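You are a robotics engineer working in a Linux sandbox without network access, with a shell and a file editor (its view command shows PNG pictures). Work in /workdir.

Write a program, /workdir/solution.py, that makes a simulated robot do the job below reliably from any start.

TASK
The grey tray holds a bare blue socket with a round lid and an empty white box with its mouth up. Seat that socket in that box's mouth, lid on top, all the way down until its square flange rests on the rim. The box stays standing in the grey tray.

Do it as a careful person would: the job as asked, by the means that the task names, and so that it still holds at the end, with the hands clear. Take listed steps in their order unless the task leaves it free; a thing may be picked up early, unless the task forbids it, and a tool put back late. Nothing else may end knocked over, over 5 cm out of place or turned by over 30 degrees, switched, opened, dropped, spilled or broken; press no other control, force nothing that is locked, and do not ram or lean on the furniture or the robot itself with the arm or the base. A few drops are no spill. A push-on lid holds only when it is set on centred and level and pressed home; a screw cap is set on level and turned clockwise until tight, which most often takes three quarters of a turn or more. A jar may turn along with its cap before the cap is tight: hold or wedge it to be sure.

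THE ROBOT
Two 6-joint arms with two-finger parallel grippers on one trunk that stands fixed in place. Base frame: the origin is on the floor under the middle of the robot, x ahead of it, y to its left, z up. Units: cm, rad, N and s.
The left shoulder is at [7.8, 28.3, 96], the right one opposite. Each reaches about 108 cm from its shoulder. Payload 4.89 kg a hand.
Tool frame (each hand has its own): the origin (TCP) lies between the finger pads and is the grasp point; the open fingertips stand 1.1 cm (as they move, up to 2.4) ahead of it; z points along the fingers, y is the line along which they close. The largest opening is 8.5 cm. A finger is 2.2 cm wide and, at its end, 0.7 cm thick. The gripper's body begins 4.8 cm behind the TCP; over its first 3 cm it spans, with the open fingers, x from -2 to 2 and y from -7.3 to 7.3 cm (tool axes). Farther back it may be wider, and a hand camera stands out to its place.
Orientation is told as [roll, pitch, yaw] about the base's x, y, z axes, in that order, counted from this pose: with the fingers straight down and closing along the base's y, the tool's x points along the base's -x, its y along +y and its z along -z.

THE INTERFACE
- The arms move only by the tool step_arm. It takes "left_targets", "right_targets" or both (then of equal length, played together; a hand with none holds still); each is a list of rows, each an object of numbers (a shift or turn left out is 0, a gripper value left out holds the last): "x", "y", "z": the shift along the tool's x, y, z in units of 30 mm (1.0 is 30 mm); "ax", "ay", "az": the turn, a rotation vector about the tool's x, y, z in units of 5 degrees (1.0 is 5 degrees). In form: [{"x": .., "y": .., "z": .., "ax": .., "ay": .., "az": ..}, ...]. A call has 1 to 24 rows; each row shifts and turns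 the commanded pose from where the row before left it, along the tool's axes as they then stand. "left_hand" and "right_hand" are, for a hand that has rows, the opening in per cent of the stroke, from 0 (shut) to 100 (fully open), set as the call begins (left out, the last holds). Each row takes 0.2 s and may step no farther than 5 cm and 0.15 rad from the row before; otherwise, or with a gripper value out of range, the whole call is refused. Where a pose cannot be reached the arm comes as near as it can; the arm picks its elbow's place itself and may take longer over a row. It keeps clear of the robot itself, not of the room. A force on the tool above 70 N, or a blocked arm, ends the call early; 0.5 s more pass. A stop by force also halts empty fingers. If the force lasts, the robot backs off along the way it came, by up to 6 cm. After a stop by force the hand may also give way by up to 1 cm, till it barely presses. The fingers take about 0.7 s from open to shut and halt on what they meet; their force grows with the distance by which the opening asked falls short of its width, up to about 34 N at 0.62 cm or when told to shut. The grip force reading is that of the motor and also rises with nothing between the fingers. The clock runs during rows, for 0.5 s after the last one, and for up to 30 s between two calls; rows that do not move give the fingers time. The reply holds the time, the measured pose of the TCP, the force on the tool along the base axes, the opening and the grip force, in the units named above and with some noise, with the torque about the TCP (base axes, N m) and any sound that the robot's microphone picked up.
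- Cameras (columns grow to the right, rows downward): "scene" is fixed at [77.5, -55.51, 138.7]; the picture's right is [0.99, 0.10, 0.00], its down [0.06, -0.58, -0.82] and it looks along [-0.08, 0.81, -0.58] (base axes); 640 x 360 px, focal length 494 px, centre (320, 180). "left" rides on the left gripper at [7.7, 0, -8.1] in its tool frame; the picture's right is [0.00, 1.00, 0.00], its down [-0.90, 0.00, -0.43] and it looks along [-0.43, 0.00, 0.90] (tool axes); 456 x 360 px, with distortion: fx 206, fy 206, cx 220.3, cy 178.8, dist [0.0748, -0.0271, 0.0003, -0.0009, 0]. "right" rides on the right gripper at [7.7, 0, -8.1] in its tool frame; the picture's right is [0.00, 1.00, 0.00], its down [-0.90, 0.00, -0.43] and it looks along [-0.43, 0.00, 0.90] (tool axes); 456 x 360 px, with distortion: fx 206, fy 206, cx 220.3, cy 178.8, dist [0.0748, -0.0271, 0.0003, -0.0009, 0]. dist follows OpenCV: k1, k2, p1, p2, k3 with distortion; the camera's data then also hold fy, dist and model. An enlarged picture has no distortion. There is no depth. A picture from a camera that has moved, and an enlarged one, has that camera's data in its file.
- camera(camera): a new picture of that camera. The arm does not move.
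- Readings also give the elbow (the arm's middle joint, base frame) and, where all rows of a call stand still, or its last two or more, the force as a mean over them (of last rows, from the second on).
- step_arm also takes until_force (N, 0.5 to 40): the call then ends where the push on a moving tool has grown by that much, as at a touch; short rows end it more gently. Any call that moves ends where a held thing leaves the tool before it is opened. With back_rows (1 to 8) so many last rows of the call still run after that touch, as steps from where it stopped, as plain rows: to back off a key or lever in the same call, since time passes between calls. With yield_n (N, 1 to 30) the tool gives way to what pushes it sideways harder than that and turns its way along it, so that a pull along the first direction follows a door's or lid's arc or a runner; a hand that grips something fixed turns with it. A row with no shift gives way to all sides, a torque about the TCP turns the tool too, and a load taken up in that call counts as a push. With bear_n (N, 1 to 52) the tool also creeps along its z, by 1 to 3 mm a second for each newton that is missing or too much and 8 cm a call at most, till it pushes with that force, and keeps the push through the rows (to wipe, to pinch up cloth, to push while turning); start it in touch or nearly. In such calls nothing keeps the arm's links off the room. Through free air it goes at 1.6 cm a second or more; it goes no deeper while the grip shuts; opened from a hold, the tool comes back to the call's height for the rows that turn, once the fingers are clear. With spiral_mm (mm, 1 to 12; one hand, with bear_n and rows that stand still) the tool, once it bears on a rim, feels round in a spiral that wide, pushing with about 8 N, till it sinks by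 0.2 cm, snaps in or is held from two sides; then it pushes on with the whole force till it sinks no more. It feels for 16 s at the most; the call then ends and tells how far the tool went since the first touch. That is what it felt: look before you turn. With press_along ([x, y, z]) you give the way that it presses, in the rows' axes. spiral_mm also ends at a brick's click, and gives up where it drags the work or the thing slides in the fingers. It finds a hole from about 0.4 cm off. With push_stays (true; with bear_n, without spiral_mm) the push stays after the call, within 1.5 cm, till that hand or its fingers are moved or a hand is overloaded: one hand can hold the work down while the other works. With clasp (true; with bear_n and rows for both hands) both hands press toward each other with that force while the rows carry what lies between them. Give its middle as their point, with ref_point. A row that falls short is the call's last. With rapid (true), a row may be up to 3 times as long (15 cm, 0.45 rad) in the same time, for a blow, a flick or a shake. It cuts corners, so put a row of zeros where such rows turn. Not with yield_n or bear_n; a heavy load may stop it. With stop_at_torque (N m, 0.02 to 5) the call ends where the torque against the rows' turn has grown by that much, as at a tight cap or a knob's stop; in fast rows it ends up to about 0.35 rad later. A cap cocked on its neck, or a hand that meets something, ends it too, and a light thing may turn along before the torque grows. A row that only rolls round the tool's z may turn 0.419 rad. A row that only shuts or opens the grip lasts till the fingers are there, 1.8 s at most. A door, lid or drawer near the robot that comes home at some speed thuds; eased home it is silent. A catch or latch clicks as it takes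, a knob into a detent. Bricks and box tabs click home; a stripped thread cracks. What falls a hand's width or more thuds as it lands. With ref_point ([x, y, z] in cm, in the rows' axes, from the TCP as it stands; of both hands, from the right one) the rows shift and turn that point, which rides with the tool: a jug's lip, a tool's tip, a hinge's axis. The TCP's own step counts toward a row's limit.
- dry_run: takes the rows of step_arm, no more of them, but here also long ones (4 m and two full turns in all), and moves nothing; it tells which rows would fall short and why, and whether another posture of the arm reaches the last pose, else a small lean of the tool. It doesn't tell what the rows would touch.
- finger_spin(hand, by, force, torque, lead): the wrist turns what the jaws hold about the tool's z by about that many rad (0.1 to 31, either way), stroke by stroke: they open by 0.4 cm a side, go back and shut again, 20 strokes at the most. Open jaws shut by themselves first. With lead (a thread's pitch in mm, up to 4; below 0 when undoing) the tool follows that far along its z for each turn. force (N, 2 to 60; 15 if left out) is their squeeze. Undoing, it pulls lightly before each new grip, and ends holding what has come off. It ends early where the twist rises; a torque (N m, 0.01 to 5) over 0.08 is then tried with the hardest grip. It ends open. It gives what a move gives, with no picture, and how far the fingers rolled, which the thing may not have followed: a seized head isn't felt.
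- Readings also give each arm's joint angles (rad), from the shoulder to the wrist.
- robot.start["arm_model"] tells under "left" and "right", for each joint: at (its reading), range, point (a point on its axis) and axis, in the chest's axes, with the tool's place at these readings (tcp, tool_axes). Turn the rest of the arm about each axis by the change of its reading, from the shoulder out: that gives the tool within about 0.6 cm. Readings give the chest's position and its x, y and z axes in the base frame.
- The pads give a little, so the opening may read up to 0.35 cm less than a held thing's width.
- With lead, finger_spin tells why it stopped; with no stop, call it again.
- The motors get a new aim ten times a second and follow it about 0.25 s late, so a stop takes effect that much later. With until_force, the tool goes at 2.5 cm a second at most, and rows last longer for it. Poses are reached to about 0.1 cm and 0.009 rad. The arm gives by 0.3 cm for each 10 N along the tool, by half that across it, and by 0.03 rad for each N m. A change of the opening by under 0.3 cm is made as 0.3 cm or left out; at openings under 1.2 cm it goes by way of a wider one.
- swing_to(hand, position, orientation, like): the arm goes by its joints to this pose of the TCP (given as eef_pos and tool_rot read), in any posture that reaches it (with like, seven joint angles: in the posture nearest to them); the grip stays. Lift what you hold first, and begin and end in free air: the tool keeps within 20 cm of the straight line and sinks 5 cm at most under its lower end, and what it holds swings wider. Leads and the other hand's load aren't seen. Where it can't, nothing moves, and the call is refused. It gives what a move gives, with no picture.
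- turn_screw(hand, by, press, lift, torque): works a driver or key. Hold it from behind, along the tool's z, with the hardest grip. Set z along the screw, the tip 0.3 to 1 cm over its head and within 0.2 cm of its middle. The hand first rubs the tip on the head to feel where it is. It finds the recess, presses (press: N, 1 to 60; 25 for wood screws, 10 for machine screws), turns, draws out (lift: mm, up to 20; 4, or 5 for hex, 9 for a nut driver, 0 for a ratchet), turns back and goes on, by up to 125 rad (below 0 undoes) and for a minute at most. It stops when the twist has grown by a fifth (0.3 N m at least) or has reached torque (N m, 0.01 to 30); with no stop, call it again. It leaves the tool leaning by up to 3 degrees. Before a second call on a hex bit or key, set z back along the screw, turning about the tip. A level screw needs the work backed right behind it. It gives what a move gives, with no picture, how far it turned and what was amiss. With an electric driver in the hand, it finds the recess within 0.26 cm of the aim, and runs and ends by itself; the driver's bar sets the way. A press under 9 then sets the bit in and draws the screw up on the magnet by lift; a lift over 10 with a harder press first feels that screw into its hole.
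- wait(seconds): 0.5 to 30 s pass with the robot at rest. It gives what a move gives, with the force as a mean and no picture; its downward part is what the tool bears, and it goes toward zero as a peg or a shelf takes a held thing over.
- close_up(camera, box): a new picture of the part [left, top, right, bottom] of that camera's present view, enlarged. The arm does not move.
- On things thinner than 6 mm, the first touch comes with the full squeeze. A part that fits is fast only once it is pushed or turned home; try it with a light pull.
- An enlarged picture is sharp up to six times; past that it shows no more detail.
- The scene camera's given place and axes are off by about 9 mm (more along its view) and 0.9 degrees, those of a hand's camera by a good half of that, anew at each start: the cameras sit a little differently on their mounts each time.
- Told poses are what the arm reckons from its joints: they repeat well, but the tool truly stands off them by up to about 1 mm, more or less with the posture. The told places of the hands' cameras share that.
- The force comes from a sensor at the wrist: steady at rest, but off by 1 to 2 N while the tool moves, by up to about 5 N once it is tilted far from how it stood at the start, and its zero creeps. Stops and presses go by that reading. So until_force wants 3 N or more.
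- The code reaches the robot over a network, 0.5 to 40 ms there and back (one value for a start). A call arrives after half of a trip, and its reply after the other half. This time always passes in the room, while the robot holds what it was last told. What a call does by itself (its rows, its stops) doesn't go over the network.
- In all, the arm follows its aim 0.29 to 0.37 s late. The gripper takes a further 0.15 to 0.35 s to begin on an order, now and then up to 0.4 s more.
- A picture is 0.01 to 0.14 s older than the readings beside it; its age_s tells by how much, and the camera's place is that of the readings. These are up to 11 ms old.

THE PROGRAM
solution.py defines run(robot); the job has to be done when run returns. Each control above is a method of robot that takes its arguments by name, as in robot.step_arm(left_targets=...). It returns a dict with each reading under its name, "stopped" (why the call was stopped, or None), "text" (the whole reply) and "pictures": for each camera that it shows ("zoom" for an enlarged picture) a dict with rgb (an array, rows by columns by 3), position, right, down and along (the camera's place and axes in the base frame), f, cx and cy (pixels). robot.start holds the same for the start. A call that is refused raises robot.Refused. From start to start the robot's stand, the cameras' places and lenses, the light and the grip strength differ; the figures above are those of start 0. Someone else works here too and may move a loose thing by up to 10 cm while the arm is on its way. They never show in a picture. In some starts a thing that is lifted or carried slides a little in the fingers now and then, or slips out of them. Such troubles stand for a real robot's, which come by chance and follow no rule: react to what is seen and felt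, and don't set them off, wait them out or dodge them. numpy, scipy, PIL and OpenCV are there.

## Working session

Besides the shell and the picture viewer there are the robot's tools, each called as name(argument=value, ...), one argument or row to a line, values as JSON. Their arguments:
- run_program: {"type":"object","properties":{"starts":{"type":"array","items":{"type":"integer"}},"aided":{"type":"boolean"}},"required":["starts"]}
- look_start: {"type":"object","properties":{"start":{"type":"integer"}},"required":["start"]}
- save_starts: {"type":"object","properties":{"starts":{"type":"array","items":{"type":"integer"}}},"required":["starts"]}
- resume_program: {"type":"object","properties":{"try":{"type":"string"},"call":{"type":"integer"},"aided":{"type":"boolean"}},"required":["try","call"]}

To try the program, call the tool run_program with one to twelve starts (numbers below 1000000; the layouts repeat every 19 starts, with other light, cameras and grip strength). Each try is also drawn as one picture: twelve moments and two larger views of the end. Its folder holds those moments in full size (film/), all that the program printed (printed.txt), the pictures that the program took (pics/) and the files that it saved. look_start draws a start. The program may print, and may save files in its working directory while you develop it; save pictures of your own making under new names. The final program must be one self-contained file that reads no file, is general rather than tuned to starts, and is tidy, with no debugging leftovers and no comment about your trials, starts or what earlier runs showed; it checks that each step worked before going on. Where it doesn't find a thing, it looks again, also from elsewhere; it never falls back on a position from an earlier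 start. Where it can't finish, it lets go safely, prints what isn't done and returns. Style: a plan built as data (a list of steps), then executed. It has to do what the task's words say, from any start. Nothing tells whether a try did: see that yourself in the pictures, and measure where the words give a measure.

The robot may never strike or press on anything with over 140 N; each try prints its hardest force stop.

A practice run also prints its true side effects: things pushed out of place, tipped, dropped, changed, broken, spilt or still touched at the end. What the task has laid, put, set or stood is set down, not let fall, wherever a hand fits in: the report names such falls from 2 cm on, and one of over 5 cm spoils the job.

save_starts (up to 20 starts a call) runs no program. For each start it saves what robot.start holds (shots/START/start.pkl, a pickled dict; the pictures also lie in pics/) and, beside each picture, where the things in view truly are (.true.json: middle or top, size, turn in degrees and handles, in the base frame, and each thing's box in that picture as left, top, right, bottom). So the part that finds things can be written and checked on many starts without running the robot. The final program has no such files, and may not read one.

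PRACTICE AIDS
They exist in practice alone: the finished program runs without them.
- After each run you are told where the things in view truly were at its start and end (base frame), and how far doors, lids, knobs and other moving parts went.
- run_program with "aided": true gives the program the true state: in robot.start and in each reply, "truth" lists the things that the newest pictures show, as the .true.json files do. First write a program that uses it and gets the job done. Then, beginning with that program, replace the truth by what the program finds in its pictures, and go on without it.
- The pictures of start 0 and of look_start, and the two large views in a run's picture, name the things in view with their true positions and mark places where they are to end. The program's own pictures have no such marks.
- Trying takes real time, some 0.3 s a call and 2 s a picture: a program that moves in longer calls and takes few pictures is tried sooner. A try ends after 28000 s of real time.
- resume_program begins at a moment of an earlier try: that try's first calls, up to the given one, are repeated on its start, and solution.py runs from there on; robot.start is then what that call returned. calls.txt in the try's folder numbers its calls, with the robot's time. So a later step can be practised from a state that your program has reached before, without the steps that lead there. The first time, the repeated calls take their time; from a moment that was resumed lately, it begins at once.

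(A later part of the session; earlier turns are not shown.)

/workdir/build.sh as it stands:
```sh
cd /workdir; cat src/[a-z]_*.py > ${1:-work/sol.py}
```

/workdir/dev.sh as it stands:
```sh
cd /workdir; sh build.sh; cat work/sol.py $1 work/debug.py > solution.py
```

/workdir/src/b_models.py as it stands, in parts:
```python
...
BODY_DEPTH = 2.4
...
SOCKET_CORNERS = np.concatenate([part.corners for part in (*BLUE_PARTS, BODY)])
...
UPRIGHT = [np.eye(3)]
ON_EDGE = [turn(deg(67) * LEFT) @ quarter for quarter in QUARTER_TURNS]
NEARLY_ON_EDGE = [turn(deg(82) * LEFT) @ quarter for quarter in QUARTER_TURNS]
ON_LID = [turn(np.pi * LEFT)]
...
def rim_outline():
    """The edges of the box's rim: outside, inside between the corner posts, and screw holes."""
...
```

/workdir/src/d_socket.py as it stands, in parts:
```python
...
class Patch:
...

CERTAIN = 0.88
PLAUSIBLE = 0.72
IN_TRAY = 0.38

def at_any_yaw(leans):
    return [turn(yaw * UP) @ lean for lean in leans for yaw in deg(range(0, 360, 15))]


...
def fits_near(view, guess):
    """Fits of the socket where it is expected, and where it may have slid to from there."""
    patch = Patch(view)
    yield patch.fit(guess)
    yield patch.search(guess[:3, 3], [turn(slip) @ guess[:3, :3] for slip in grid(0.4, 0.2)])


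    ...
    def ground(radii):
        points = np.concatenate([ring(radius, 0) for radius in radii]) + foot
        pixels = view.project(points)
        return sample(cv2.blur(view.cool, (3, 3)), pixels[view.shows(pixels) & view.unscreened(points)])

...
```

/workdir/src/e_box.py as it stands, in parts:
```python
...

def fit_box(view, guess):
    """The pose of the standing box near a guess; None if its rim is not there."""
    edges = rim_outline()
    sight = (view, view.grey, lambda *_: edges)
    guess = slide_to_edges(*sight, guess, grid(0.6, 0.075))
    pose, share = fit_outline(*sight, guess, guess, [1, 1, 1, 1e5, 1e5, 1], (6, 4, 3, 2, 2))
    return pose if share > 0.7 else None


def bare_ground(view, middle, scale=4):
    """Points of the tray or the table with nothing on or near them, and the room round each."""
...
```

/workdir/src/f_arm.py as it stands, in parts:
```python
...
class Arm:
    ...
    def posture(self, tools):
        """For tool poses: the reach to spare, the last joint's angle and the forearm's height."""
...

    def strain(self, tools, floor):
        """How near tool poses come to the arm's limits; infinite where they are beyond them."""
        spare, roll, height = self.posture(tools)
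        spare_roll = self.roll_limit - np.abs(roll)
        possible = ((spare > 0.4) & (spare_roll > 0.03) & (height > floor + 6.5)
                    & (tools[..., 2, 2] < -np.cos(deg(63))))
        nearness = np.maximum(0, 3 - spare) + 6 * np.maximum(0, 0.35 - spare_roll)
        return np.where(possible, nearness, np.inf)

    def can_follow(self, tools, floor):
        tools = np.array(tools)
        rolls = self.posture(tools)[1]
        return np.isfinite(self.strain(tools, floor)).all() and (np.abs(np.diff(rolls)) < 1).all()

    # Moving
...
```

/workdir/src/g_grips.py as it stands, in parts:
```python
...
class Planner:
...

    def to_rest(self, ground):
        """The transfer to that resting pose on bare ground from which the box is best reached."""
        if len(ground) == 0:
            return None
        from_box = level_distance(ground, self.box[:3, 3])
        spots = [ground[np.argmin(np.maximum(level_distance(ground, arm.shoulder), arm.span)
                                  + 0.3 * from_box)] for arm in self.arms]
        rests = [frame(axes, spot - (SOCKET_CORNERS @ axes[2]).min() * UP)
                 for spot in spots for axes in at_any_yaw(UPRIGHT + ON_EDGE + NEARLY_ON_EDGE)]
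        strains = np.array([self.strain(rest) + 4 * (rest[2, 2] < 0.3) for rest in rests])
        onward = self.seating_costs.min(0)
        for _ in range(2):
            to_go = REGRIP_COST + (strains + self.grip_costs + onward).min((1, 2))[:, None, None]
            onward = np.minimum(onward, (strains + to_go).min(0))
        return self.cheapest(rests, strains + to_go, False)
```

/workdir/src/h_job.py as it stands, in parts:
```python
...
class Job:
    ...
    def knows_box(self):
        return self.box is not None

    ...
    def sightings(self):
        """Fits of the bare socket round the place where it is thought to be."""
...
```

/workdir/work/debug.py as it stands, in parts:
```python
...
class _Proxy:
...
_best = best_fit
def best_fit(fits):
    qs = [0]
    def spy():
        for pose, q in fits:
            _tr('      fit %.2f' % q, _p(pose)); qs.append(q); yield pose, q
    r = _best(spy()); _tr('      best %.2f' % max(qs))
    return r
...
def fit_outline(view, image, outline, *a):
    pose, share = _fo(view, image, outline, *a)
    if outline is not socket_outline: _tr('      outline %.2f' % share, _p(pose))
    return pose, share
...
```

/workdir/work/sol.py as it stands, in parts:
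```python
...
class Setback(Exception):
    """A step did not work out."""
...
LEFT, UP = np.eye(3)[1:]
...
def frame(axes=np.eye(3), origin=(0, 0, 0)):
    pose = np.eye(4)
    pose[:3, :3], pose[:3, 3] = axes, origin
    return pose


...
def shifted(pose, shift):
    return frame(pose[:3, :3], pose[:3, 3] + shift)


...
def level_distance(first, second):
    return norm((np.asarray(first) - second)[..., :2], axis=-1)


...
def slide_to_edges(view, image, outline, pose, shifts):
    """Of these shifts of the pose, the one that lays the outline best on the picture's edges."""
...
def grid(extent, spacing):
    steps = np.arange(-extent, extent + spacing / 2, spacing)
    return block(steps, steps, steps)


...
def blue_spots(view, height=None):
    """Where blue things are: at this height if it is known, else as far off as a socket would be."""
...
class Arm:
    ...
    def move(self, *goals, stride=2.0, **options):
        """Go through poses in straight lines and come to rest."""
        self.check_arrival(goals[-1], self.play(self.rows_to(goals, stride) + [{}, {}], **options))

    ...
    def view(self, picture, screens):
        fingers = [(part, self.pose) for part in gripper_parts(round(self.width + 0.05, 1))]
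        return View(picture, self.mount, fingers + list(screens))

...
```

```bash
cd /workdir; cat src/h_job.py; cat work/inject.py; cat work/debug.py
```

```text
# ---------------------------------------------------------------------------- the job

# Places of the TCP from which to look at a point: so far beyond it, to its left and above it.
FAR_VIEWPOINTS = [(-14, 0, 17), (-20, 0, 24), (-14, -12, 20), (-14, 12, 20)]
NEAR_VIEWPOINT = (-10, 0, 12)
HIGH_VIEWPOINT = (-22, 0, 28)
FREE_HEIGHT = 14


def looking(heading):
    """The tool's axes with the fingers leaning forward and the camera on top."""
    return turn(heading * UP) @ turn(-deg(48) * LEFT) @ FINGERS_DOWN @ QUARTER_TURNS[2]


class Job:
    """What is known of the socket and the box, and the steps that act on it."""

    def __init__(self, robot):
        self.robot = robot
        self.arms = [Arm(robot, side) for side in ("right", "left")]
        self.lookouts = cycle([None, *self.arms])
        self.arm = None        # the arm in use
        self.spot = None       # about where the socket is
        self.wide_view = None  # the last wide view from a hand
        self.socket = None     # the socket's pose, as last measured
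        self.box = None        # the box's pose, as last measured
        self.transfer = None   # the move of the socket that is under way
        self.grip = None       # how the socket sits in the hand, as last measured
        self.tried = []        # the tool poses of the grips so far

    @property
    def floor(self):
        return self.spot[2] - BODY_DEPTH if self.box is None else self.box[2, 3] - BOX_HEIGHT

    def knows_box(self):
        return self.box is not None

    def is_seated(self):
        return self.knows_box() and any(close(self.socket, seat, 0.25, deg(4))
                                        for seat in seats(self.box))

    def is_lined_up(self, target):
        slack = (0.15, deg(2)) if self.transfer.is_seat else (0.8, deg(10))
        return close(self.socket, target, *slack)

    # Looking

    def use(self, arm):
        """Make room for an arm by parking the other."""
        for other in self.arms:
            if other is not arm:
                other.swing(other.parked)
        self.arm = arm

    def look_from(self, arm, pose):
        self.use(arm)
        arm.swing(pose)
        arm.ready_camera()
        self.wide_view = arm.look()
        return self.wide_view

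    def views(self, point, viewpoints):
        """Wide views of a point from one viewpoint after another, by the hand that suits best."""
        headings = deg(range(-60, 61, 10))
        for offset in viewpoints:
            poses = np.array([frame(looking(heading), point + turn(heading * UP) @ offset)
                              for heading in headings])
            costs = np.array([arm.strain(poses, self.floor) + np.abs(headings)
                              + 5 * (self.arm not in (None, arm))
                              + level_distance(point, arm.shoulder) / 10 for arm in self.arms])
            arm, pose = np.unravel_index(costs.argmin(), costs.shape)
            if np.isfinite(costs[arm, pose]):
                with suppress(self.robot.Refused):
                    yield self.look_from(self.arms[arm], poses[pose])

    def is_ours(self, view, socket):
        """Whether a socket is the bare one, which lies in the tray unless it has since fallen."""
        foot = np.r_[socket[:2, 3], place(socket, SOCKET_CORNERS)[:, 2].min()]
        if not self.knows_box():
            return tray_share(view, foot) > IN_TRAY
        return level_distance(foot, self.spot) < 20 and (
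            foot[2] < self.floor + 1 or level_distance(foot, self.box[:3, 3]) < 7)

    def sightings(self):
        """Fits of the bare socket round the place where it is thought to be."""
        viewpoints = [NEAR_VIEWPOINT] * self.knows_box() + FAR_VIEWPOINTS
        for view in self.views(self.spot, viewpoints):
            spots = blue_spots(view, self.floor + BODY_DEPTH if self.knows_box() else None)
            for spot in sorted(spots, key=lambda spot: level_distance(spot, self.spot))[:3]:
                near = self.arm.look_at(spot, 5.5)
                for socket, quality in fits_anywhere(near, spot) if near else ():
                    if self.is_ours(view, socket):
                        yield socket, quality

    def measure_box(self, guess, screens=()):
        view = self.arm.look_at(guess[:3, 3], 4, screens)
        box = view and fit_box(view, guess)
        if box is not None:
            self.box = box
        return box is not None

    def spot_box(self, view, screens=()):
        """Find an empty box in the tray in a wide view, and measure it."""
        middle = np.r_[self.spot[:2], self.floor + BOX_HEIGHT]
        return any(self.measure_box(guess, screens) for guess in box_guesses(view, middle)
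                   if tray_share(view, guess[:3, 3] - BOX_HEIGHT * UP) > IN_TRAY)

    def measure_socket(self, expected):
        """Measure the socket closely; tells whether it is about where it was expected."""
        view = self.arm.look_at(expected[:3, 3], 4)
        socket = view and best_fit(fits_near(view, expected))
        if socket is None or not close(socket, expected, 1.5, deg(35)):
            return False
        self.socket = socket
        return True

    def measure_hold(self):
        """Make sure that the socket is still in the hand, and see just how it sits there."""
        expected = self.arm.pose @ inv(self.grip.tool)
        if self.arm.width < self.grip.width - 1:
            raise Setback("the socket has left the fingers")
        if not self.measure_socket(expected):
            raise Setback("the socket is not seen as it was gripped")
        self.grip = self.grip._replace(tool=inv(self.socket) @ self.arm.pose)

    # Handling

    def carry_over(self, target):
        way = carrying_way(self.socket, target, self.grip, self.box)
        if not self.arm.can_follow([self.arm.pose, *way], self.floor):
            raise Setback("the arm cannot bring the socket there as it is now held")
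        self.arm.move(*way)
        self.measure_hold()

    def put_back(self):
        """Set a held socket down where it was taken from."""
        grip, source = self.transfer.grip, self.transfer.source
        if not close(self.arm.pose, source @ grip.tool, 0.5, deg(5)):
            self.arm.move(*carrying_way(self.arm.pose @ inv(grip.tool), source, grip, self.box))
            self.arm.touch(shifted(source @ grip.tool, -0.3 * UP))

    def clear_hand(self):
        """Let go safely of what is held and bring the hand up into free air."""
        arm = self.arm
        if self.transfer is None:
            return
        if arm.is_shut:
            arm.rest(1)
            if arm.width > 0.2:
                self.put_back()
                arm.set_opening(max(self.transfer.opening, arm.width + 0.5))
            self.spot = np.r_[arm.pose[:2, 3], self.floor + BODY_DEPTH]
        if arm.pose[2, 3] < self.floor + FREE_HEIGHT - 1:
            back = backed_off(arm.pose)
            arm.move(back, shifted(back, max(0, self.floor + FREE_HEIGHT - back[2, 3]) * UP))
        if arm.is_shut:
            arm.set_opening(STROKE)

    # The steps

    def find_tray(self):
        """Find about where a blue thing lies on the tray's grey, each time with another camera."""
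        arm = next(self.lookouts)
        if arm is None:
            view = View(self.robot.camera(camera="scene")["pictures"]["scene"])
        else:
            inward = np.array([20, -0.7 * arm.parked[1, 3], 0])
            view = self.look_from(arm, frame(looking(0), arm.parked[:3, 3] + inward))
        spots = blue_spots(view)
        shares = [tray_share(view, spot - (BODY_DEPTH + 1) * UP) for spot in spots]
        if max(shares, default=0) <= IN_TRAY:
            raise Setback("this camera shows no blue socket in a grey tray")
        self.spot = spots[np.argmax(shares)]

    def find_socket(self):
        self.clear_hand()
        socket = best_fit(self.sightings())
        if socket is None:
            raise Setback("the socket is not in sight")
        self.socket, self.spot = socket, socket[:3, 3]

    def find_box(self):
        if self.spot_box(self.wide_view):
            return
        if self.knows_box() and level_distance(self.spot, self.box[:3, 3]) < 4:
            return  # The socket lies in or on the box and hides its mouth.
        if not any(self.spot_box(view) for view in self.views(self.spot, FAR_VIEWPOINTS)):
            raise Setback("no empty box is seen in the tray")

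    def choose_transfer(self):
        self.clear_hand()
        planner = Planner(self.arms, self.arm, self.box, self.socket, self.tried)
        transfer = planner.to_seat()
        if transfer is None:
            middle = np.r_[(self.spot + self.box[:3, 3])[:2] / 2, self.floor]
            view = next(self.views(middle, [HIGH_VIEWPOINT] + FAR_VIEWPOINTS), None)
            transfer = view and planner.to_rest(bare_ground(view, middle))
        if transfer is None:
            raise Setback("neither hand can take the socket as it lies")
        self.transfer = transfer

    def approach(self):
        """Bring the open hand just short of its grip and look at the socket from there."""
        arm, grip, opening, source = self.transfer[:4]
        self.tried.append(source @ grip.tool)
        waiting = backed_off(source @ grip.tool)
        self.use(arm)
        arm.swing(shifted(waiting, max(0, self.floor + FREE_HEIGHT - waiting[2, 3]) * UP))
        if arm.mount is None:
            arm.ready_camera()
        arm.set_opening(opening)
        arm.move(waiting)
        if not self.measure_socket(source):
            raise Setback("the socket is no longer where it was")

    def reach(self):
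        if not close(self.socket, self.transfer.source, 0.6, deg(6)):
            raise Setback("the socket does not lie as it first seemed to")
        self.transfer = self.transfer._replace(source=self.socket)
        tool = self.socket @ self.transfer.grip.tool
        self.arm.move(backed_off(tool))
        self.arm.move(tool, stride=0.5, until_force=2 * TOUCH_FORCE)

    def take(self):
        self.grip = self.transfer.grip
        self.arm.set_opening(0)
        if abs(self.arm.width - self.grip.width) > 0.4:
            raise Setback(f"the fingers shut to {self.arm.width:.1f} cm, not {self.grip.width:.1f}")

    def lift(self):
        self.measure_hold()
        self.carry_over(self.socket)

    def recheck_box(self):
        """Measure the box again before the socket hides it, if need be from farther back."""
        if not self.transfer.is_seat:
            return
        target = self.transfer.target
        camera_side = (target @ self.grip.tool)[:3, 0] * (1, 1, 0)
        for angle in (None, 0, 60, -60):
            if angle is not None:
                aside = -8 * turn(deg(angle) * UP) @ camera_side / norm(camera_side)
                self.carry_over(shifted(target, aside))
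            screens = [(part, self.socket) for part in (*BLUE_PARTS, BODY)]
            if self.measure_box(self.box, screens) or self.spot_box(self.arm.look(screens), screens):
                seat = min(seats(self.box), key=lambda seat: norm(difference(seat, target)[3:]))
                self.transfer = self.transfer._replace(target=seat)
                return
        raise Setback("the box is not in sight")

    def carry(self):
        target = self.transfer.target
        for _ in range(4):
            self.carry_over(target)
            if self.is_lined_up(above_rim(target, self.grip, self.box)):
                return
        raise Setback("the socket does not stay lined up")

    def lower(self):
        """Lower the socket by feel till it rests, and set it right if it rests awry."""
        target = self.transfer.target
        for _ in range(4):
            touched = any(self.arm.touch(shifted(target, -depth * UP) @ self.grip.tool)
                          for depth in (0.2, 0.45, 0.7, 0.95))
            self.measure_hold()
            if not touched:
                raise Setback("nothing bears the socket where it should rest")
            if self.is_lined_up(target):
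                return
            self.arm.move(shifted(self.arm.pose, 0.5 * UP))
            if self.socket[2, 3] > target[2, 3] + 1:
                raise Setback("the socket meets something on its way down")
            self.arm.move(shifted(target, 0.5 * UP) @ self.grip.tool, stride=0.5)
        raise Setback("the socket does not come to rest squarely")

    def let_go(self):
        self.spot = self.socket[:3, 3]
        if self.arm.is_shut:
            self.arm.set_opening(self.grip.width + 1)
        self.clear_hand()

    def check_seat(self):
        self.find_socket()
        if not self.is_seated():
            raise Setback("the socket is not seated yet")

    def withdraw(self):
        self.arm.swing(self.arm.parked)


# ---------------------------------------------------------------------------- the plan

# A step is left out if its "unless" holds; after a setback the plan goes on at "on_setback".
Step = namedtuple("Step", "goal action on_setback unless", defaults=[None])

PLAN = [
    Step("find the tray", Job.find_tray, "find the tray", Job.knows_box),
    Step("find the socket", Job.find_socket, "find the tray"),
    Step("find the box", Job.find_box, "find the socket", Job.is_seated),
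    Step("choose a grip", Job.choose_transfer, "find the socket", Job.is_seated),
    Step("approach the socket", Job.approach, "find the socket", Job.is_seated),
    Step("reach round the socket", Job.reach, "choose a grip", Job.is_seated),
    Step("grip the socket", Job.take, "find the socket", Job.is_seated),
    Step("lift the socket", Job.lift, "find the socket", Job.is_seated),
    Step("check the box", Job.recheck_box, "find the socket", Job.is_seated),
    Step("carry the socket", Job.carry, "find the socket", Job.is_seated),
    Step("lower the socket", Job.lower, "lift the socket", Job.is_seated),
    Step("let go", Job.let_go, "find the socket"),
    Step("check the seat", Job.check_seat, "find the box"),
    Step("withdraw the hand", Job.withdraw, "withdraw the hand"),
]
MOST_SETBACKS = 20


def run(robot):
    job = Job(robot)
    goals = [step.goal for step in PLAN]
    index = setbacks = 0
    while index < len(PLAN):
        step = PLAN[index]
        try:
            if not (step.unless and step.unless(job)):
                step.action(job)
            index += 1
        except (Setback, robot.Refused) as trouble:
            print(f"{step.goal}: {trouble}")
            setbacks += 1
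            if setbacks > MOST_SETBACKS:
                give_up(job, goals[index:])
                return
            index = goals.index(step.on_setback)
    print("The socket is seated in the box.")


def give_up(job, goals):
    try:
        job.clear_hand()
    except (Setback, job.robot.Refused) as trouble:
        print(f"clear the hand: {trouble}")
    print(f"Not done: {', '.join(goals)}.")


# ======== development only: one deliberate drop, to practise the recovery
_lift = Job.lift
def _drop(job):
    _lift(job)
    if getattr(job, 'dropped', 0): return
    job.dropped = 1
    rng = np.random.default_rng(int(job.robot.start['left_eef_pos'][0] * 100))
    f = rng.choice([rng.uniform(0, 0.6), rng.uniform(0.6, 1.0)], p=[0.65, 0.35])
    S = nudged(job.socket, f * difference(job.socket, job.transfer.target))
    for _ in range(50):
        a = rng.uniform(-np.pi, np.pi); tilt = deg(rng.uniform(15, 50))
        T = nudged(S, np.r_[rng.uniform(-1.5, 1), 0, 0, tilt * np.cos(a), tilt * np.sin(a), 0])
        if job.arm.can_follow([job.arm.pose] + carrying_way(job.socket, T, job.grip, job.box), job.floor): break
    job.arm.move(*carrying_way(job.socket, T, job.grip, job.box))
    job.arm.set_opening(7); job.arm.set_opening(0)
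    raise Setback('(dropped on purpose)')
PLAN = [s._replace(action=_drop) if s.goal == 'lift the socket' else s for s in PLAN]


# ======== development wrapper
import pickle, builtins, time, traceback
np.set_printoptions(precision=2, suppress=True, linewidth=200)
_T = open('trace.txt', 'w')
def _tr(*a): builtins.print(*a, file=_T, flush=True)
def print(*a): builtins.print(*a); _tr('!!', *a)
def _p(T):
    if T is None: return None
    return '%s yaw %.1f tilt %.1f' % (T[:3, 3], np.degrees(np.arctan2(T[1, 0], T[0, 0])), np.degrees(np.arccos(np.clip(T[2, 2], -1, 1))))
class _Proxy:
    def __init__(s, robot): s._r = robot; s.start = robot.start; s.Refused = robot.Refused; s.log = []
    def __getattr__(s, name):
        def call(**kw):
            try: r = getattr(s._r, name)(**kw)
            except s.Refused as e:
                _tr('   refused', name, e); s.log.append((name, kw, str(e))); raise
            s.log.append((name, kw, r))
            if 'time_s' in r:
                h = kw.get('hand') or ('left' if 'left_targets' in kw else 'right')
                _tr('   %d' % len(s.log), name, h, len(kw.get(h + '_targets', [])), {k: v for k, v in kw.items() if k in (h + '_hand', 'until_force')}, 't', r['time_s'], r[h + '_eef_pos'], 'w', r[h + '_grip_width'], 'F', r[h + '_wrist_force'], r['stopped'] or '')
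            else:
                t = [t for t in r.get('truth') or [] if t['name'] == 'lidded socket' and t['centre'][0] < 115 and t['centre'][1] < 25]
                _tr('   %d' % len(s.log), name, kw, [(x['centre'], x['yaw'] + 90, x['tilt']) for x in t] or '')
            return r
        return call
def _wrap(step):
    def action(job):
        t = time.process_time()
        try: step.action(job)
        finally:
            _tr('== %s (%.1fs)' % (step.goal, time.process_time() - t), 'S', _p(job.socket), 'B', _p(job.box))
            if step.goal == 'choose a grip' and job.transfer:
                tr = job.transfer; _tr('   transfer', tr.arm.side, tr.grip.width, tr.opening, 'cost %.1f' % tr.grip.cost, 'to', _p(tr.target), [np.array(tr.arm.posture(S @ tr.grip.tool)) for S in (tr.source, tr.target)], 'z', (tr.source @ tr.grip.tool)[:3, 2], (tr.target @ tr.grip.tool)[:3, 2])
    return step._replace(action=action)
PLAN = [_wrap(s) for s in PLAN]
_fit = Patch.fit
_best = best_fit
def best_fit(fits):
    qs = [0]
    def spy():
        for pose, q in fits:
            _tr('      fit %.2f' % q, _p(pose)); qs.append(q); yield pose, q
    r = _best(spy()); _tr('      best %.2f' % max(qs))
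    return r
_fo = fit_outline
def fit_outline(view, image, outline, *a):
    pose, share = _fo(view, image, outline, *a)
    if outline is not socket_outline: _tr('      outline %.2f' % share, _p(pose))
    return pose, share
_run = run
def run(robot):
    p = _Proxy(robot)
    try: _run(p)
    except Exception: _tr(traceback.format_exc()); raise
    finally: pickle.dump((robot.start, p.log), open('log.pkl', 'wb'))
_fitp = Patch.fit
_views = []
def _spyfit(self, guess):
    pose, q = _fitp(self, guess)
    if not _views or _views[-1][0] is not self: _views.append([self, pose, q])
    elif q > _views[-1][2]: _views[-1][1:] = pose, q
    return pose, q
Patch.fit = _spyfit
_run2 = run
def run(robot):
    try: _run2(robot)
    finally:
        pickle.dump([(p.view.__dict__ | dict(rgb=np.uint8(p.view.rgb), grey=None, blue=None, is_blue=None, cool=None, screens=[(s.corners, T) for s, T in p.view.screens]), pose, q) for p, pose, q in _views[:80]], open('fits.pkl', 'wb'))
```

```bash
cd /workdir; python3 - <<'EOF'
import re
def sub(path, old, new, count=1):
    s = open(path).read()
    assert s.count(old) >= 1, (path, old)
    open(path, 'w').write(s.replace(old, new, count))

sub('src/g_grips.py', '''    def to_rest(self, ground):
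        """The transfer to that resting pose on bare ground from which the box is best reached."""
        if len(ground) == 0:
            return None
        from_box = level_distance(ground, self.box[:3, 3])
        spots = [ground[np.argmin(np.maximum(level_distance(ground, arm.shoulder), arm.span)
                                  + 0.3 * from_box)] for arm in self.arms]
        rests = [frame(axes, spot - (SOCKET_CORNERS @ axes[2]).min() * UP)
                 for spot in spots for axes in at_any_yaw(UPRIGHT + ON_EDGE + NEARLY_ON_EDGE)]
''', '''    def to_rest(self, ground, room):
        """The transfer to that resting pose on bare ground from which the box is best reached."""
        if len(ground) == 0:
            return None
        unhandy = 0.3 * level_distance(ground, self.box[:3, 3]) - 1.5 * np.minimum(room, 9)
        far = [np.maximum(level_distance(ground, arm.shoulder), arm.span) for arm in self.arms]
        attitudes = at_any_yaw(UPRIGHT + ON_EDGE + NEARLY_ON_EDGE + ON_LID)
        rests = [frame(axes, spot - (SOCKET_CORNERS @ axes[2]).min() * UP)
                 for spot in ground[np.argmin(unhandy + far, axis=1)] for axes in attitudes]
''')
sub('src/h_job.py', 'planner.to_rest(bare_ground(view, middle))', 'planner.to_rest(*bare_ground(view, middle))')

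sub('src/e_box.py', '''def fit_box(view, guess):
    """The pose of the standing box near a guess; None if its rim is not there."""
    edges = rim_outline()
    sight = (view, view.grey, lambda *_: edges)
    guess = slide_to_edges(*sight, guess, grid(0.6, 0.075))
    pose, share = fit_outline(*sight, guess, guess, [1, 1, 1, 1e5, 1e5, 1], (6, 4, 3, 2, 2))
''', '''def fit_box(view, guess, height_is_known):
    """The pose of the standing box near a guess; None if its rim is not there."""
    edges = rim_outline()
    sight = (view, view.grey, lambda *_: edges)
    stiffness = [1, 1, 100 if height_is_known else 1, 1e5, 1e5, 1]
    pose = slide_to_edges(*sight, guess, grid(0.6, 0.075))
    pose, share = fit_outline(*sight, pose, guess, stiffness, (6, 4, 3, 2, 2))
''')
sub('src/h_job.py', 'fit_box(view, guess)', 'fit_box(view, guess, self.knows_box())')

sub('src/h_job.py', '''        for _ in range(4):
            touched = any(''', '''        for attempt in range(4):
            if attempt:
                self.arm.move(shifted(self.arm.pose, 0.5 * UP))
                self.arm.move(shifted(target, 0.5 * UP) @ self.grip.tool, stride=0.5)
            touched = any(''')
sub('src/h_job.py', '''            self.arm.move(shifted(self.arm.pose, 0.5 * UP))
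            if self.socket[2, 3] > target[2, 3] + 1:
                raise Setback("the socket meets something on its way down")
            self.arm.move(shifted(target, 0.5 * UP) @ self.grip.tool, stride=0.5)
''', '''            if self.socket[2, 3] > target[2, 3] + 1:
                raise Setback("the socket meets something on its way down")
''')

sub('src/d_socket.py', '''CERTAIN = 0.88
PLAUSIBLE = 0.72
''', '''# How good a fit must be: to end a search, to be believed, and to confirm what is expected.
CERTAIN, PLAUSIBLE, CONFIRMING = 0.88, 0.72, 0.62
''')
sub('src/d_socket.py', '''def best_fit(fits):
    """The first certain pose among fits made one by one, else the best plausible, else None."""
    best, score = None, PLAUSIBLE
''', '''def best_fit(fits, least):
    """The first certain pose among fits made one by one, else the best that is good enough."""
    best, score = None, least
''')
sub('src/h_job.py', 'best_fit(fits_near(view, expected))', 'best_fit(fits_near(view, expected), CONFIRMING)')
sub('src/h_job.py', 'best_fit(self.sightings())', 'best_fit(self.sightings(), PLAUSIBLE)')
sub('work/debug.py', 'def best_fit(fits):', 'def best_fit(fits, least):')
sub('work/debug.py', '_best(spy())', '_best(spy(), least)')
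EOF
cat work/t_cover.py; cat work/sumr.py; ls runs | tail -8; grep -v '^      \|^   [0-9]' runs/013_start48/trace.txt | head -60
```

```text
import sys,pickle,time; sys.path.insert(0,'work')
from sol import *
np.set_printoptions(precision=1,suppress=True,linewidth=200)
class R: pass
r=R(); r.start=pickle.load(open('shots/0/start.pkl','rb'))
arms=[Arm(r,s) for s in ('right','left')]
def ground(B,S):
    P=level_grid((B[0]-6,B[1]-6,78.3),30,1).reshape(-1,3); d=P[:,:2]-B[:2]-[-3,-6]
    inside=(abs(d[:,0])<3.5)&(abs(d[:,1])<7)
    out=(np.maximum(abs(d[:,0])-8.5,abs(d[:,1])-12)>4.3)&(d[:,0]>-14)&(d[:,0]<12)&(d[:,1]<14)
    ok=(inside|out)&(level_distance(P,B)>7)&(level_distance(P,S)>7)
    for q in ((-6.9,1.8),(-6.5,-4.8),(-5.5,-7),(-7.7,-10.3)): ok&=level_distance(P,np.r_[B[:2]+q,0])>4.8
    return P[ok]
def short(t):
    o=[]
    for S in (t.source,t.target):
        z=(S@t.grip.tool)[:3,2]; o.append('%.0f/%.0f'%(np.degrees(np.arctan2(z[1],z[0])),np.degrees(np.arccos(-z[2]))))
    return '%s w%.1f %s->%s tilt%.0f'%(t.arm.side[0],t.grip.width,*o,np.degrees(np.arccos(np.clip(t.target[2,2],-1,1))))
def solve(S,box):
    arm=arms[0]; out=[]
    for n in range(5):
        P=Planner(arms,arm,box,S,[]); t=P.to_seat() or P.to_rest(ground(box[:3,3],S[:3,3]))
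        if t is None: return out+['FAIL']
        out.append(short(t))
        if t.is_seat: return out
        S,arm=t.target,t.arm
        if 0.1<S[2,2]<0.3:
            ax=turn(-deg(15)*np.cross(UP,S[:3,2])/norm(np.cross(UP,S[:3,2])))@S[:3,:3]; S=frame(ax,np.r_[S[:2,3],78.3-(SOCKET_CORNERS@ax[2]).min()])
    return out+['LOOP']
if __name__=='__main__':
    kind=sys.argv[1]; rng=np.random.default_rng(int(sys.argv[3]) if len(sys.argv)>3 else 0); res=[]
    leans={'up':UPRIGHT,'tight':UPRIGHT,'edge':ON_EDGE,'lid':ON_LID}[kind]
    while len(res)<int(sys.argv[2]):
        B=[(93,10.4),(98,.4),(98,5.4)][len(res)%3]; box=frame(origin=(*B,82.5))
        yaw=rng.uniform(-180,180) if kind in('edge','lid') else rng.normal(0,30)
        ax=turn(deg(yaw)*UP)@leans[rng.integers(len(leans))]
        p=np.r_[B+rng.uniform((-9,-15),(3,2)),78.3-(SOCKET_CORNERS@ax[2]).min()]; S=frame(ax,p)
        gap=min(max(BOX.distance(place(inv(box)@S,s.skin)),s.distance(place(inv(S)@box,BOX.skin))) for s in (*BLUE_PARTS,BODY))
        if gap<0 or kind=='tight' and gap>0.6: continue
        t=time.time(); o=solve(S,box); res.append(o)
        if len(o)>2 or o[-1] in('FAIL','LOOP') or '-v' in sys.argv: print(B,p[:2]-B,'axis %.0f hinge up %.1f yaw %.0f gap %.1f'%(np.degrees(np.arctan2(ax[1,2],ax[0,2])),ax[2,0],yaw,gap),o,'%.1fs'%(time.time()-t),flush=True)
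    print(kind,'fail',sum(o[-1] in('FAIL','LOOP') for o in res),'of',len(res),np.bincount([len(o) for o in res]))
import sys,glob,re
for d in sorted(sum([glob.glob('runs/%s*'%(p if '_' in p else p+'_start')) for p in sys.argv[1:]],[]),key=lambda s:(s[:8],int(s.split('start')[1]))):
    t=open(d+'/trace.txt').read()
    low=[float(x) for x in re.findall(r'best (\d\.\d\d)',t) if float(x)<0.88]
    tr=re.findall(r'== choose a grip.*?S (\[.*?\] yaw \S+ tilt \S+).*?\n   transfer (\w+ \S+ \S+ cost \S+) to (\[.*?\] yaw \S+ tilt \S+)',t)
    print(d[5:],'low',low)
    for x in tr[1:]: print('     %s | %s -> %s'%x)
011_start46
012_start38
013_start47
013_start48
013_start49
013_start50
013_start51
013_start52
== find the tray (0.0s) S None B None
== find the socket (1.2s) S [97.96 -6.56 80.68] yaw 0.1 tilt 0.3 B None
== find the box (0.4s) S [97.96 -6.56 80.68] yaw 0.1 tilt 0.3 B [97.93  5.43 82.51] yaw -0.0 tilt 0.0
== choose a grip (0.5s) S [97.96 -6.56 80.68] yaw 0.1 tilt 0.3 B [97.93  5.43 82.51] yaw -0.0 tilt 0.0
   transfer right 4.4 5.4 cost 0.0 to [97.93  5.43 82.51] yaw -0.0 tilt 0.0 [array([ 8.33, -2.95, 92.33]), array([ 2.61, -2.85, 94.31])] z [ 0.74  0.   -0.67] [ 0.74 -0.   -0.67]
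== approach the socket (0.1s) S [97.98 -6.6  80.75] yaw 0.1 tilt 0.5 B [97.93  5.43 82.51] yaw -0.0 tilt 0.0
== reach round the socket (0.0s) S [97.98 -6.6  80.75] yaw 0.1 tilt 0.5 B [97.93  5.43 82.51] yaw -0.0 tilt 0.0
== grip the socket (0.0s) S [97.98 -6.6  80.75] yaw 0.1 tilt 0.5 B [97.93  5.43 82.51] yaw -0.0 tilt 0.0
== lift the socket (0.2s) S [98.02 -6.64 85.43] yaw -0.1 tilt 0.1 B [97.93  5.43 82.51] yaw -0.0 tilt 0.0
!! lift the socket: (dropped on purpose)
== find the socket (31.3s) S [106.8    1.67  78.73] yaw 57.2 tilt 174.3 B [97.93  5.43 82.51] yaw -0.0 tilt 0.0
== find the box (0.4s) S [106.8    1.67  78.73] yaw 57.2 tilt 174.3 B [97.97  5.44 82.45] yaw 0.0 tilt 0.0
== choose a grip (1.1s) S [106.8    1.67  78.73] yaw 57.2 tilt 174.3 B [97.97  5.44 82.45] yaw 0.0 tilt 0.0
   transfer right 4.4 5.4 cost 0.0 to [97.93  5.43 82.51] yaw -0.0 tilt 0.0 [array([ 8.27, -2.95, 92.56]), array([ 2.61, -2.85, 94.31])] z [ 0.74  0.   -0.67] [ 0.74 -0.   -0.67]
!! choose a grip: neither hand can take the socket as it lies
== find the socket (30.7s) S [106.05   1.57  79.51] yaw -123.3 tilt 173.5 B [97.97  5.44 82.45] yaw 0.0 tilt 0.0
== find the box (0.3s) S [106.05   1.57  79.51] yaw -123.3 tilt 173.5 B [97.97  5.38 82.44] yaw 0.1 tilt 0.0
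== choose a grip (1.1s) S [106.05   1.57  79.51] yaw -123.3 tilt 173.5 B [97.97  5.38 82.44] yaw 0.1 tilt 0.0
   transfer left 3.5 4.0 cost 3.0 to [82.01 12.47 80.72] yaw 165.0 tilt 82.0 [array([ 0.4 ,  2.95, 89.05]), array([  6.89,   1.8 , 101.04])] z [ 0.63 -0.48 -0.61] [ 0.17  0.65 -0.74]
== approach the socket (1.1s) S [106.08   1.55  79.31] yaw -123.6 tilt 173.6 B [97.97  5.38 82.44] yaw 0.1 tilt 0.0
== reach round the socket (0.0s) S [106.08   1.55  79.31] yaw -123.6 tilt 173.6 B [97.97  5.38 82.44] yaw 0.1 tilt 0.0
== grip the socket (0.0s) S [106.08   1.55  79.31] yaw -123.6 tilt 173.6 B [97.97  5.38 82.44] yaw 0.1 tilt 0.0
== lift the socket (0.7s) S [106.06   1.56  79.34] yaw -123.4 tilt 174.9 B [97.97  5.38 82.44] yaw 0.1 tilt 0.0
!! lift the socket: the arm cannot bring the socket there as it is now held
== find the socket (34.2s) S [106.22   1.58  79.05] yaw 56.7 tilt 174.9 B [97.97  5.38 82.44] yaw 0.1 tilt 0.0
== find the box (0.3s) S [106.22   1.58  79.05] yaw 56.7 tilt 174.9 B [97.99  5.4  82.34] yaw -0.1 tilt 0.0
== choose a grip (0.8s) S [106.22   1.58  79.05] yaw 56.7 tilt 174.9 B [97.99  5.4  82.34] yaw -0.1 tilt 0.0
   transfer left 3.5 4.0 cost 3.0 to [82.01 12.47 80.72] yaw 165.0 tilt 82.0 [array([ 0.18,  2.91, 89.78]), array([  6.89,   1.8 , 101.04])] z [ 0.62 -0.46 -0.64] [ 0.17  0.65 -0.74]
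!! choose a grip: neither hand can take the socket as it lies
== find the socket (33.2s) S [106.2    1.62  79.12] yaw 56.7 tilt 174.3 B [97.99  5.4  82.34] yaw -0.1 tilt 0.0
== find the box (0.3s) S [106.2    1.62  79.12] yaw 56.7 tilt 174.3 B [97.99  5.41 82.35] yaw -0.1 tilt 0.0
== choose a grip (1.2s) S [106.2    1.62  79.12] yaw 56.7 tilt 174.3 B [97.99  5.41 82.35] yaw -0.1 tilt 0.0
   transfer left 3.5 4.0 cost 3.0 to [82.01 12.47 80.72] yaw 165.0 tilt 82.0 [array([ 0.18,  2.91, 89.78]), array([  6.89,   1.8 , 101.04])] z [ 0.62 -0.46 -0.64] [ 0.17  0.65 -0.74]
!! choose a grip: neither hand can take the socket as it lies
== find the socket (37.1s) S [106.2    1.58  79.13] yaw -123.3 tilt 174.3 B [97.99  5.41 82.35] yaw -0.1 tilt 0.0
== find the box (0.2s) S [106.2    1.58  79.13] yaw -123.3 tilt 174.3 B [98.02  5.41 82.36] yaw -0.1 tilt 0.0
== choose a grip (0.9s) S [106.2    1.58  79.13] yaw -123.3 tilt 174.3 B [98.02  5.41 82.36] yaw -0.1 tilt 0.0
   transfer left 3.5 4.0 cost 3.0 to [82.01 12.47 80.72] yaw 165.0 tilt 82.0 [array([ 0.18,  2.91, 89.78]), array([  6.89,   1.8 , 101.04])] z [ 0.62 -0.46 -0.64] [ 0.17  0.65 -0.74]
!! choose a grip: neither hand can take the socket as it lies
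== find the socket (33.8s) S [106.21   1.59  79.14] yaw -123.3 tilt 174.2 B [98.02  5.41 82.36] yaw -0.1 tilt 0.0
== find the box (0.3s) S [106.21   1.59  79.14] yaw -123.3 tilt 174.2 B [98.01  5.41 82.32] yaw -0.0 tilt 0.0
== choose a grip (1.2s) S [106.21   1.59  79.14] yaw -123.3 tilt 174.2 B [98.01  5.41 82.32] yaw -0.0 tilt 0.0
   transfer left 3.5 4.0 cost 3.0 to [82.01 12.47 80.72] yaw 165.0 tilt 82.0 [array([ 0.18,  2.91, 89.78]), array([  6.89,   1.8 , 101.04])] z [ 0.62 -0.46 -0.64] [ 0.17  0.65 -0.74]
!! choose a grip: neither hand can take the socket as it lies
== find the socket (34.0s) S [106.21   1.5   79.04] yaw 56.4 tilt 175.9 B [98.01  5.41 82.32] yaw -0.0 tilt 0.0
== find the box (0.3s) S [106.21   1.5   79.04] yaw 56.4 tilt 175.9 B [97.99  5.42 82.36] yaw -0.1 tilt 0.0
== choose a grip (1.2s) S [106.21   1.5   79.04] yaw 56.4 tilt 175.9 B [97.99  5.42 82.36] yaw -0.1 tilt 0.0
   transfer left 3.5 4.0 cost 3.0 to [82.01 12.47 80.72] yaw 165.0 tilt 82.0 [array([ 0.18,  2.91, 89.78]), array([  6.89,   1.8 , 101.04])] z [ 0.62 -0.46 -0.64] [ 0.17  0.65 -0.74]
!! choose a grip: neither hand can take the socket as it lies
== find the socket (35.6s) S [106.29   1.61  79.02] yaw 57.1 tilt 173.6 B [97.99  5.42 82.36] yaw -0.1 tilt 0.0
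== find the box (0.3s) S [106.29   1.61  79.02] yaw 57.1 tilt 173.6 B [98.    5.4  82.36] yaw -0.1 tilt 0.0
== choose a grip (1.2s) S [106.29   1.61  79.02] yaw 57.1 tilt 173.6 B [98.    5.4  82.36] yaw -0.1 tilt 0.0
   transfer left 3.5 4.0 cost 3.0 to [82.01 12.47 80.72] yaw 165.0 tilt 82.0 [array([ 0.18,  2.91, 89.78]), array([  6.89,   1.8 , 101.04])] z [ 0.62 -0.46 -0.64] [ 0.17  0.65 -0.74]
!! choose a grip: neither hand can take the socket as it lies
== find the socket (33.1s) S [106.2    1.59  79.11] yaw -123.3 tilt 174.6 B [98.    5.4  82.36] yaw -0.1 tilt 0.0
== find the box (0.2s) S [106.2    1.59  79.11] yaw -123.3 tilt 174.6 B [98.01  5.41 82.36] yaw -0.1 tilt 0.0
== choose a grip (1.1s) S [106.2    1.59  79.11] yaw -123.3 tilt 174.6 B [98.01  5.41 82.36] yaw -0.1 tilt 0.0
   transfer left 3.5 4.0 cost 3.0 to [82.01 12.47 80.72] yaw 165.0 tilt 82.0 [array([ 0.18,  2.91, 89.78]), array([  6.89,   1.8 , 101.04])] z [ 0.62 -0.46 -0.64] [ 0.17  0.65 -0.74]
!! choose a grip: neither hand can take the socket as it lies
== find the socket (30.0s) S [106.27   1.59  78.99] yaw -123.2 tilt 173.9 B [98.01  5.41 82.36] yaw -0.1 tilt 0.0
```

```bash
cd /workdir; cat > work/ed.py <<'EOF'
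def sub(path, old, new, count=1):
    s = open(path).read()
    assert s.count(old) >= 1, (path, old)
    open(path, 'w').write(s.replace(old, new, count))
EOF
python3 - <<'EOF'
import sys; sys.path.insert(0,'work')
from ed import sub
sub('src/f_arm.py', '''    def strain(self, tools, floor):
        """How near tool poses come to the arm's limits; infinite where they are beyond them."""
        spare, roll, height = self.posture(tools)
        spare_roll = self.roll_limit - np.abs(roll)
        possible = ((spare > 0.4) & (spare_roll > 0.03) & (height > floor + 6.5)
                    & (tools[..., 2, 2] < -np.cos(deg(63))))
        nearness = np.maximum(0, 3 - spare) + 6 * np.maximum(0, 0.35 - spare_roll)
        return np.where(possible, nearness, np.inf)

    def can_follow(self, tools, floor):
        tools = np.array(tools)
        rolls = self.posture(tools)[1]
        return np.isfinite(self.strain(tools, floor)).all() and (np.abs(np.diff(rolls)) < 1).all()
''', '''    def strain(self, tools, floor, margin=1):
        """How near tool poses come to the arm's limits; infinite where they are beyond them.

        A plan keeps a margin of 1, which its execution may use up.
        """
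        spare, roll, height = self.posture(tools)
        spare_roll = self.roll_limit - np.abs(roll)
        possible = ((spare > 0.1 + 0.5 * margin) & (spare_roll > 0.01 + 0.04 * margin)
                    & (height > floor + 6 + 0.5 * margin)
                    & (tools[..., 2, 2] < -np.cos(deg(66 - 3 * margin))))
        nearness = np.maximum(0, 3 - spare) + 6 * np.maximum(0, 0.35 - spare_roll)
        return np.where(possible, nearness, np.inf)

    def can_follow(self, tools, floor, margin=1):
        tools = np.array(tools)
        smooth = np.abs(np.diff(self.posture(tools)[1])) < 1
        return smooth.all() and np.isfinite(self.strain(tools, floor, margin)).all()
''')
sub('src/h_job.py', 'self.arm.can_follow([self.arm.pose, *way], self.floor):', 'self.arm.can_follow([self.arm.pose, *way], self.floor, margin=0):')
sub('src/h_job.py', '''        return level_distance(foot, self.spot) < 20 and (
            foot[2] < self.floor + 1 or level_distance(foot, self.box[:3, 3]) < 7)
''', '''        return foot[2] < self.floor + 1 or level_distance(foot, self.box[:3, 3]) < 7

    def likely_spots(self, view):
        """The blue things in a view that may be the socket, the nearest to its last place first."""
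        if self.knows_box():
            spots = [spot for spot in blue_spots(view, self.floor + BODY_DEPTH)
                     if level_distance(spot, self.spot) < 20]
        else:
            spots = blue_spots(view)
        return sorted(spots, key=lambda spot: level_distance(spot, self.spot))[:3]
''')
sub('src/h_job.py', '''            spots = blue_spots(view, self.floor + BODY_DEPTH if self.knows_box() else None)
            for spot in sorted(spots, key=lambda spot: level_distance(spot, self.spot))[:3]:
''', '''            for spot in self.likely_spots(view):
''')
sub('work/t_cover.py', "    return P[ok]\n", "    d=d[ok]; room=np.where(inside[ok],4.5,np.minimum(np.maximum(abs(d[:,0])-8.5,abs(d[:,1])-12),d[:,0]+18))\n    return P[ok],room\n")
sub('work/t_cover.py', "P.to_rest(ground(", "P.to_rest(*ground(")
sub('work/t_cover.py', "B+rng.uniform((-9,-15),(3,2))", "B+(rng.uniform((-9,-15),(3,2)) if '-far' not in sys.argv else rng.uniform((4,-15),(10,6)))")
EOF
sh build.sh; (timeout 500 python3 work/t_cover.py lid 24 1 -far -v > work/c1.txt &  timeout 500 python3 work/t_cover.py edge 30 1 -far > work/c2.txt; wait); cat work/c1.txt work/c2.txt
```

```text
(93, 10.4) [  9.7 -12. ] axis 4 hinge up -0.0 yaw 4 gap 8.8 ['r w3.5 4/56->120/42 tilt82', 'r w4.4 -13/17->75/56 tilt0'] 2.0s
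(98, 0.4) [ 5.9 -6.1] axis 162 hinge up -0.0 yaw 162 gap 2.0 ['r w3.5 42/48->30/48 tilt180', 'r w3.5 -30/56->105/42 tilt82', 'r w4.4 -28/17->75/56 tilt0'] 2.7s
(98, 5.4) [ 6.5 -3.5] axis 118 hinge up -0.0 yaw 118 gap 0.8 ['l w3.5 -32/48->-45/48 tilt180', 'l w3.5 -75/56->60/42 tilt82', 'l w4.4 -131/19->5/48 tilt0'] 2.8s
(93, 10.4) [ 8.5 -3.7] axis -170 hinge up -0.0 yaw -170 gap 3.2 ['l w3.5 10/48->-120/50 tilt82', 'l w4.4 60/19->-90/48 tilt0'] 1.4s
(98, 0.4) [ 8.7 -8.6] axis -61 hinge up -0.0 yaw -61 gap 6.0 ['r w3.5 29/56->-90/42 tilt82', 'r w5.5 126/14->-10/56 tilt0'] 1.4s
(98, 5.4) [ 4.8 -6.5] axis -17 hinge up -0.0 yaw -17 gap 1.5 ['r w3.5 43/56->60/56 tilt180', 'r w3.5 0/56->105/42 tilt82', 'r w4.4 -22/21->70/56 tilt0'] 2.7s
(93, 10.4) [5.6 0.8] axis -107 hinge up -0.0 yaw -107 gap 0.1 ['l w3.5 -2/24->-0/24 tilt180', 'l w3.5 -105/56->75/42 tilt82', 'l w4.4 -126/21->10/48 tilt0'] 1.7s
(98, 0.4) [6.9 5.6] axis -79 hinge up -0.0 yaw -79 gap 2.5 ['l w3.5 -49/56->-45/56 tilt180', 'l w3.5 -75/56->60/42 tilt82', 'l w4.4 -120/19->-0/48 tilt0'] 1.5s
(98, 5.4) [ 8.3 -3.6] axis 166 hinge up -0.0 yaw 166 gap 3.4 ['FAIL'] 0.7s
(93, 10.4) [5.  5.4] axis -80 hinge up -0.0 yaw -80 gap 0.7 ['l w3.5 -80/56->-60/42 tilt82', 'r w4.4 131/19->-5/48 tilt0'] 0.8s
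(98, 0.4) [7.7 4.3] axis 100 hinge up -0.0 yaw 100 gap 3.0 ['l w3.5 -50/56->-45/56 tilt180', 'l w3.5 -75/56->60/42 tilt82', 'l w4.4 -120/19->0/48 tilt0'] 1.5s
(98, 5.4) [ 7.2 -5.4] axis -166 hinge up -0.0 yaw -166 gap 2.3 ['FAIL'] 0.7s
(93, 10.4) [7.8 2.9] axis -158 hinge up -0.0 yaw -158 gap 2.6 ['l w3.5 22/40->-120/58 tilt82', 'l w4.4 60/19->-90/48 tilt0'] 1.0s
(98, 0.4) [5.6 2.6] axis 33 hinge up -0.0 yaw 33 gap 0.2 ['FAIL'] 1.1s
(98, 5.4) [7.1 0.8] axis 3 hinge up -0.0 yaw 3 gap 1.8 ['l w3.5 3/48->-120/50 tilt82', 'l w4.4 13/17->-75/56 tilt0'] 0.8s
(93, 10.4) [ 8.9 -0.7] axis -127 hinge up -0.0 yaw -127 gap 3.1 ['l w3.5 -37/40->-120/58 tilt82', 'l w5.5 60/11->-90/56 tilt0'] 0.9s
(98, 0.4) [5.1 1.8] axis 103 hinge up -0.0 yaw 103 gap 0.0 ['FAIL'] 0.9s
(98, 5.4) [ 9.3 -5.1] axis 130 hinge up -0.0 yaw 130 gap 4.2 ['FAIL'] 0.8s
(93, 10.4) [ 9.  -9.1] axis 79 hinge up -0.0 yaw 79 gap 6.2 ['l w3.5 -11/48->-120/50 tilt82', 'l w5.5 60/11->-90/56 tilt0'] 0.8s
(98, 0.4) [7.8 1.9] axis -103 hinge up -0.0 yaw -103 gap 2.5 ['FAIL'] 0.8s
(98, 5.4) [ 4.9 -4.9] axis 167 hinge up -0.0 yaw 167 gap 0.5 ['r w3.5 47/56->60/56 tilt180', 'r w3.5 -0/56->105/42 tilt82', 'r w4.4 -22/21->70/56 tilt0'] 1.7s
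(93, 10.4) [ 6.5 -2.6] axis 142 hinge up -0.0 yaw 142 gap 1.0 ['l w3.5 -38/32->-45/32 tilt180', 'l w3.5 -45/56->75/42 tilt82', 'l w4.4 -126/21->10/48 tilt0'] 1.6s
(98, 0.4) [8.  4.3] axis -171 hinge up -0.0 yaw -171 gap 3.1 ['l w3.5 -6/48->-30/48 tilt180', 'l w3.5 -15/40->60/58 tilt82', 'l w4.4 -120/19->0/48 tilt0'] 1.4s
(98, 5.4) [ 9.3 -1.1] axis 118 hinge up -0.0 yaw 118 gap 3.6 ['FAIL'] 0.7s
lid fail 7 of 24 [0 7 8 9]
(98, 0.4) [6.5 2.4] axis -68 hinge up 0.0 yaw -68 gap 1.4 ['FAIL'] 1.3s
(98, 5.4) [6.  1.6] axis 14 hinge up 0.9 yaw 14 gap 0.6 ['FAIL'] 1.3s
(98, 0.4) [5.6 0.8] axis -107 hinge up -0.0 yaw -107 gap 0.2 ['FAIL'] 1.3s
(98, 5.4) [9.9 5.2] axis -79 hinge up -0.0 yaw -79 gap 5.2 ['FAIL'] 1.2s
(93, 10.4) [ 7.2 -9.2] axis 81 hinge up -0.0 yaw 81 gap 5.5 ['FAIL'] 1.5s
(98, 5.4) [ 8.7 -2.1] axis 44 hinge up 0.0 yaw 44 gap 3.5 ['FAIL'] 1.2s
(98, 0.4) [7.8 2.9] axis -158 hinge up -0.9 yaw -158 gap 3.0 ['FAIL'] 1.2s
(98, 5.4) [ 9.  -4.3] axis 33 hinge up 0.0 yaw 33 gap 4.3 ['FAIL'] 1.2s
(98, 0.4) [  8.7 -11. ] axis 115 hinge up -0.9 yaw 115 gap 8.2 ['FAIL'] 1.2s
(98, 5.4) [  5.1 -13.3] axis 109 hinge up 0.9 yaw 109 gap 9.1 ['FAIL'] 1.2s
(98, 0.4) [  5.7 -10.5] axis 79 hinge up -0.0 yaw 79 gap 6.1 ['FAIL'] 1.1s
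(98, 5.4) [8.8 5.2] axis 50 hinge up 0.0 yaw 50 gap 4.2 ['FAIL'] 0.8s
(98, 0.4) [ 9.3 -1.1] axis 151 hinge up 0.0 yaw 151 gap 4.4 ['FAIL'] 0.7s
(98, 5.4) [  8.6 -10.6] axis -92 hinge up 0.0 yaw -92 gap 7.5 ['FAIL'] 0.7s
(98, 0.4) [ 5.9 -0.5] axis -45 hinge up -0.9 yaw -45 gap 0.7 ['FAIL'] 0.8s
(98, 0.4) [7.8 2. ] axis 132 hinge up 0.9 yaw 132 gap 2.7 ['FAIL'] 0.9s
(98, 0.4) [  8.2 -12.3] axis -87 hinge up 0.0 yaw -87 gap 8.6 ['FAIL'] 0.8s
(98, 5.4) [ 6.5 -1. ] axis -45 hinge up 0.0 yaw -45 gap 1.3 ['FAIL'] 0.8s
edge fail 18 of 30 [ 0 22  8]
```

```bash
cd /workdir; (timeout 500 python3 work/t_cover.py tight 90 2 > work/c1.txt &  timeout 500 python3 work/t_cover.py edge 90 2 > work/c2.txt; wait; timeout 300 python3 work/t_cover.py lid 30 2 > work/c3.txt &  timeout 300 python3 work/t_cover.py up 90 2 > work/c4.txt; wait); for i in 1 2 3 4; do grep -h 'FAIL\|LOOP\|fail' work/c$i.txt; done; sh dev.sh work/inject.py
```

```text
tight fail 0 of 90 [ 0 90]
(98, 5.4) [ 0.  -5.2] axis 1 hinge up -0.0 yaw 1 gap 0.1 ['FAIL'] 1.2s
(98, 0.4) [-5.4  1.1] axis -100 hinge up -0.0 yaw -100 gap 0.3 ['FAIL'] 1.0s
edge fail 2 of 90 [ 0 62 28]
lid fail 0 of 30 [ 0  0 30]
up fail 0 of 90 [ 0 90]
```

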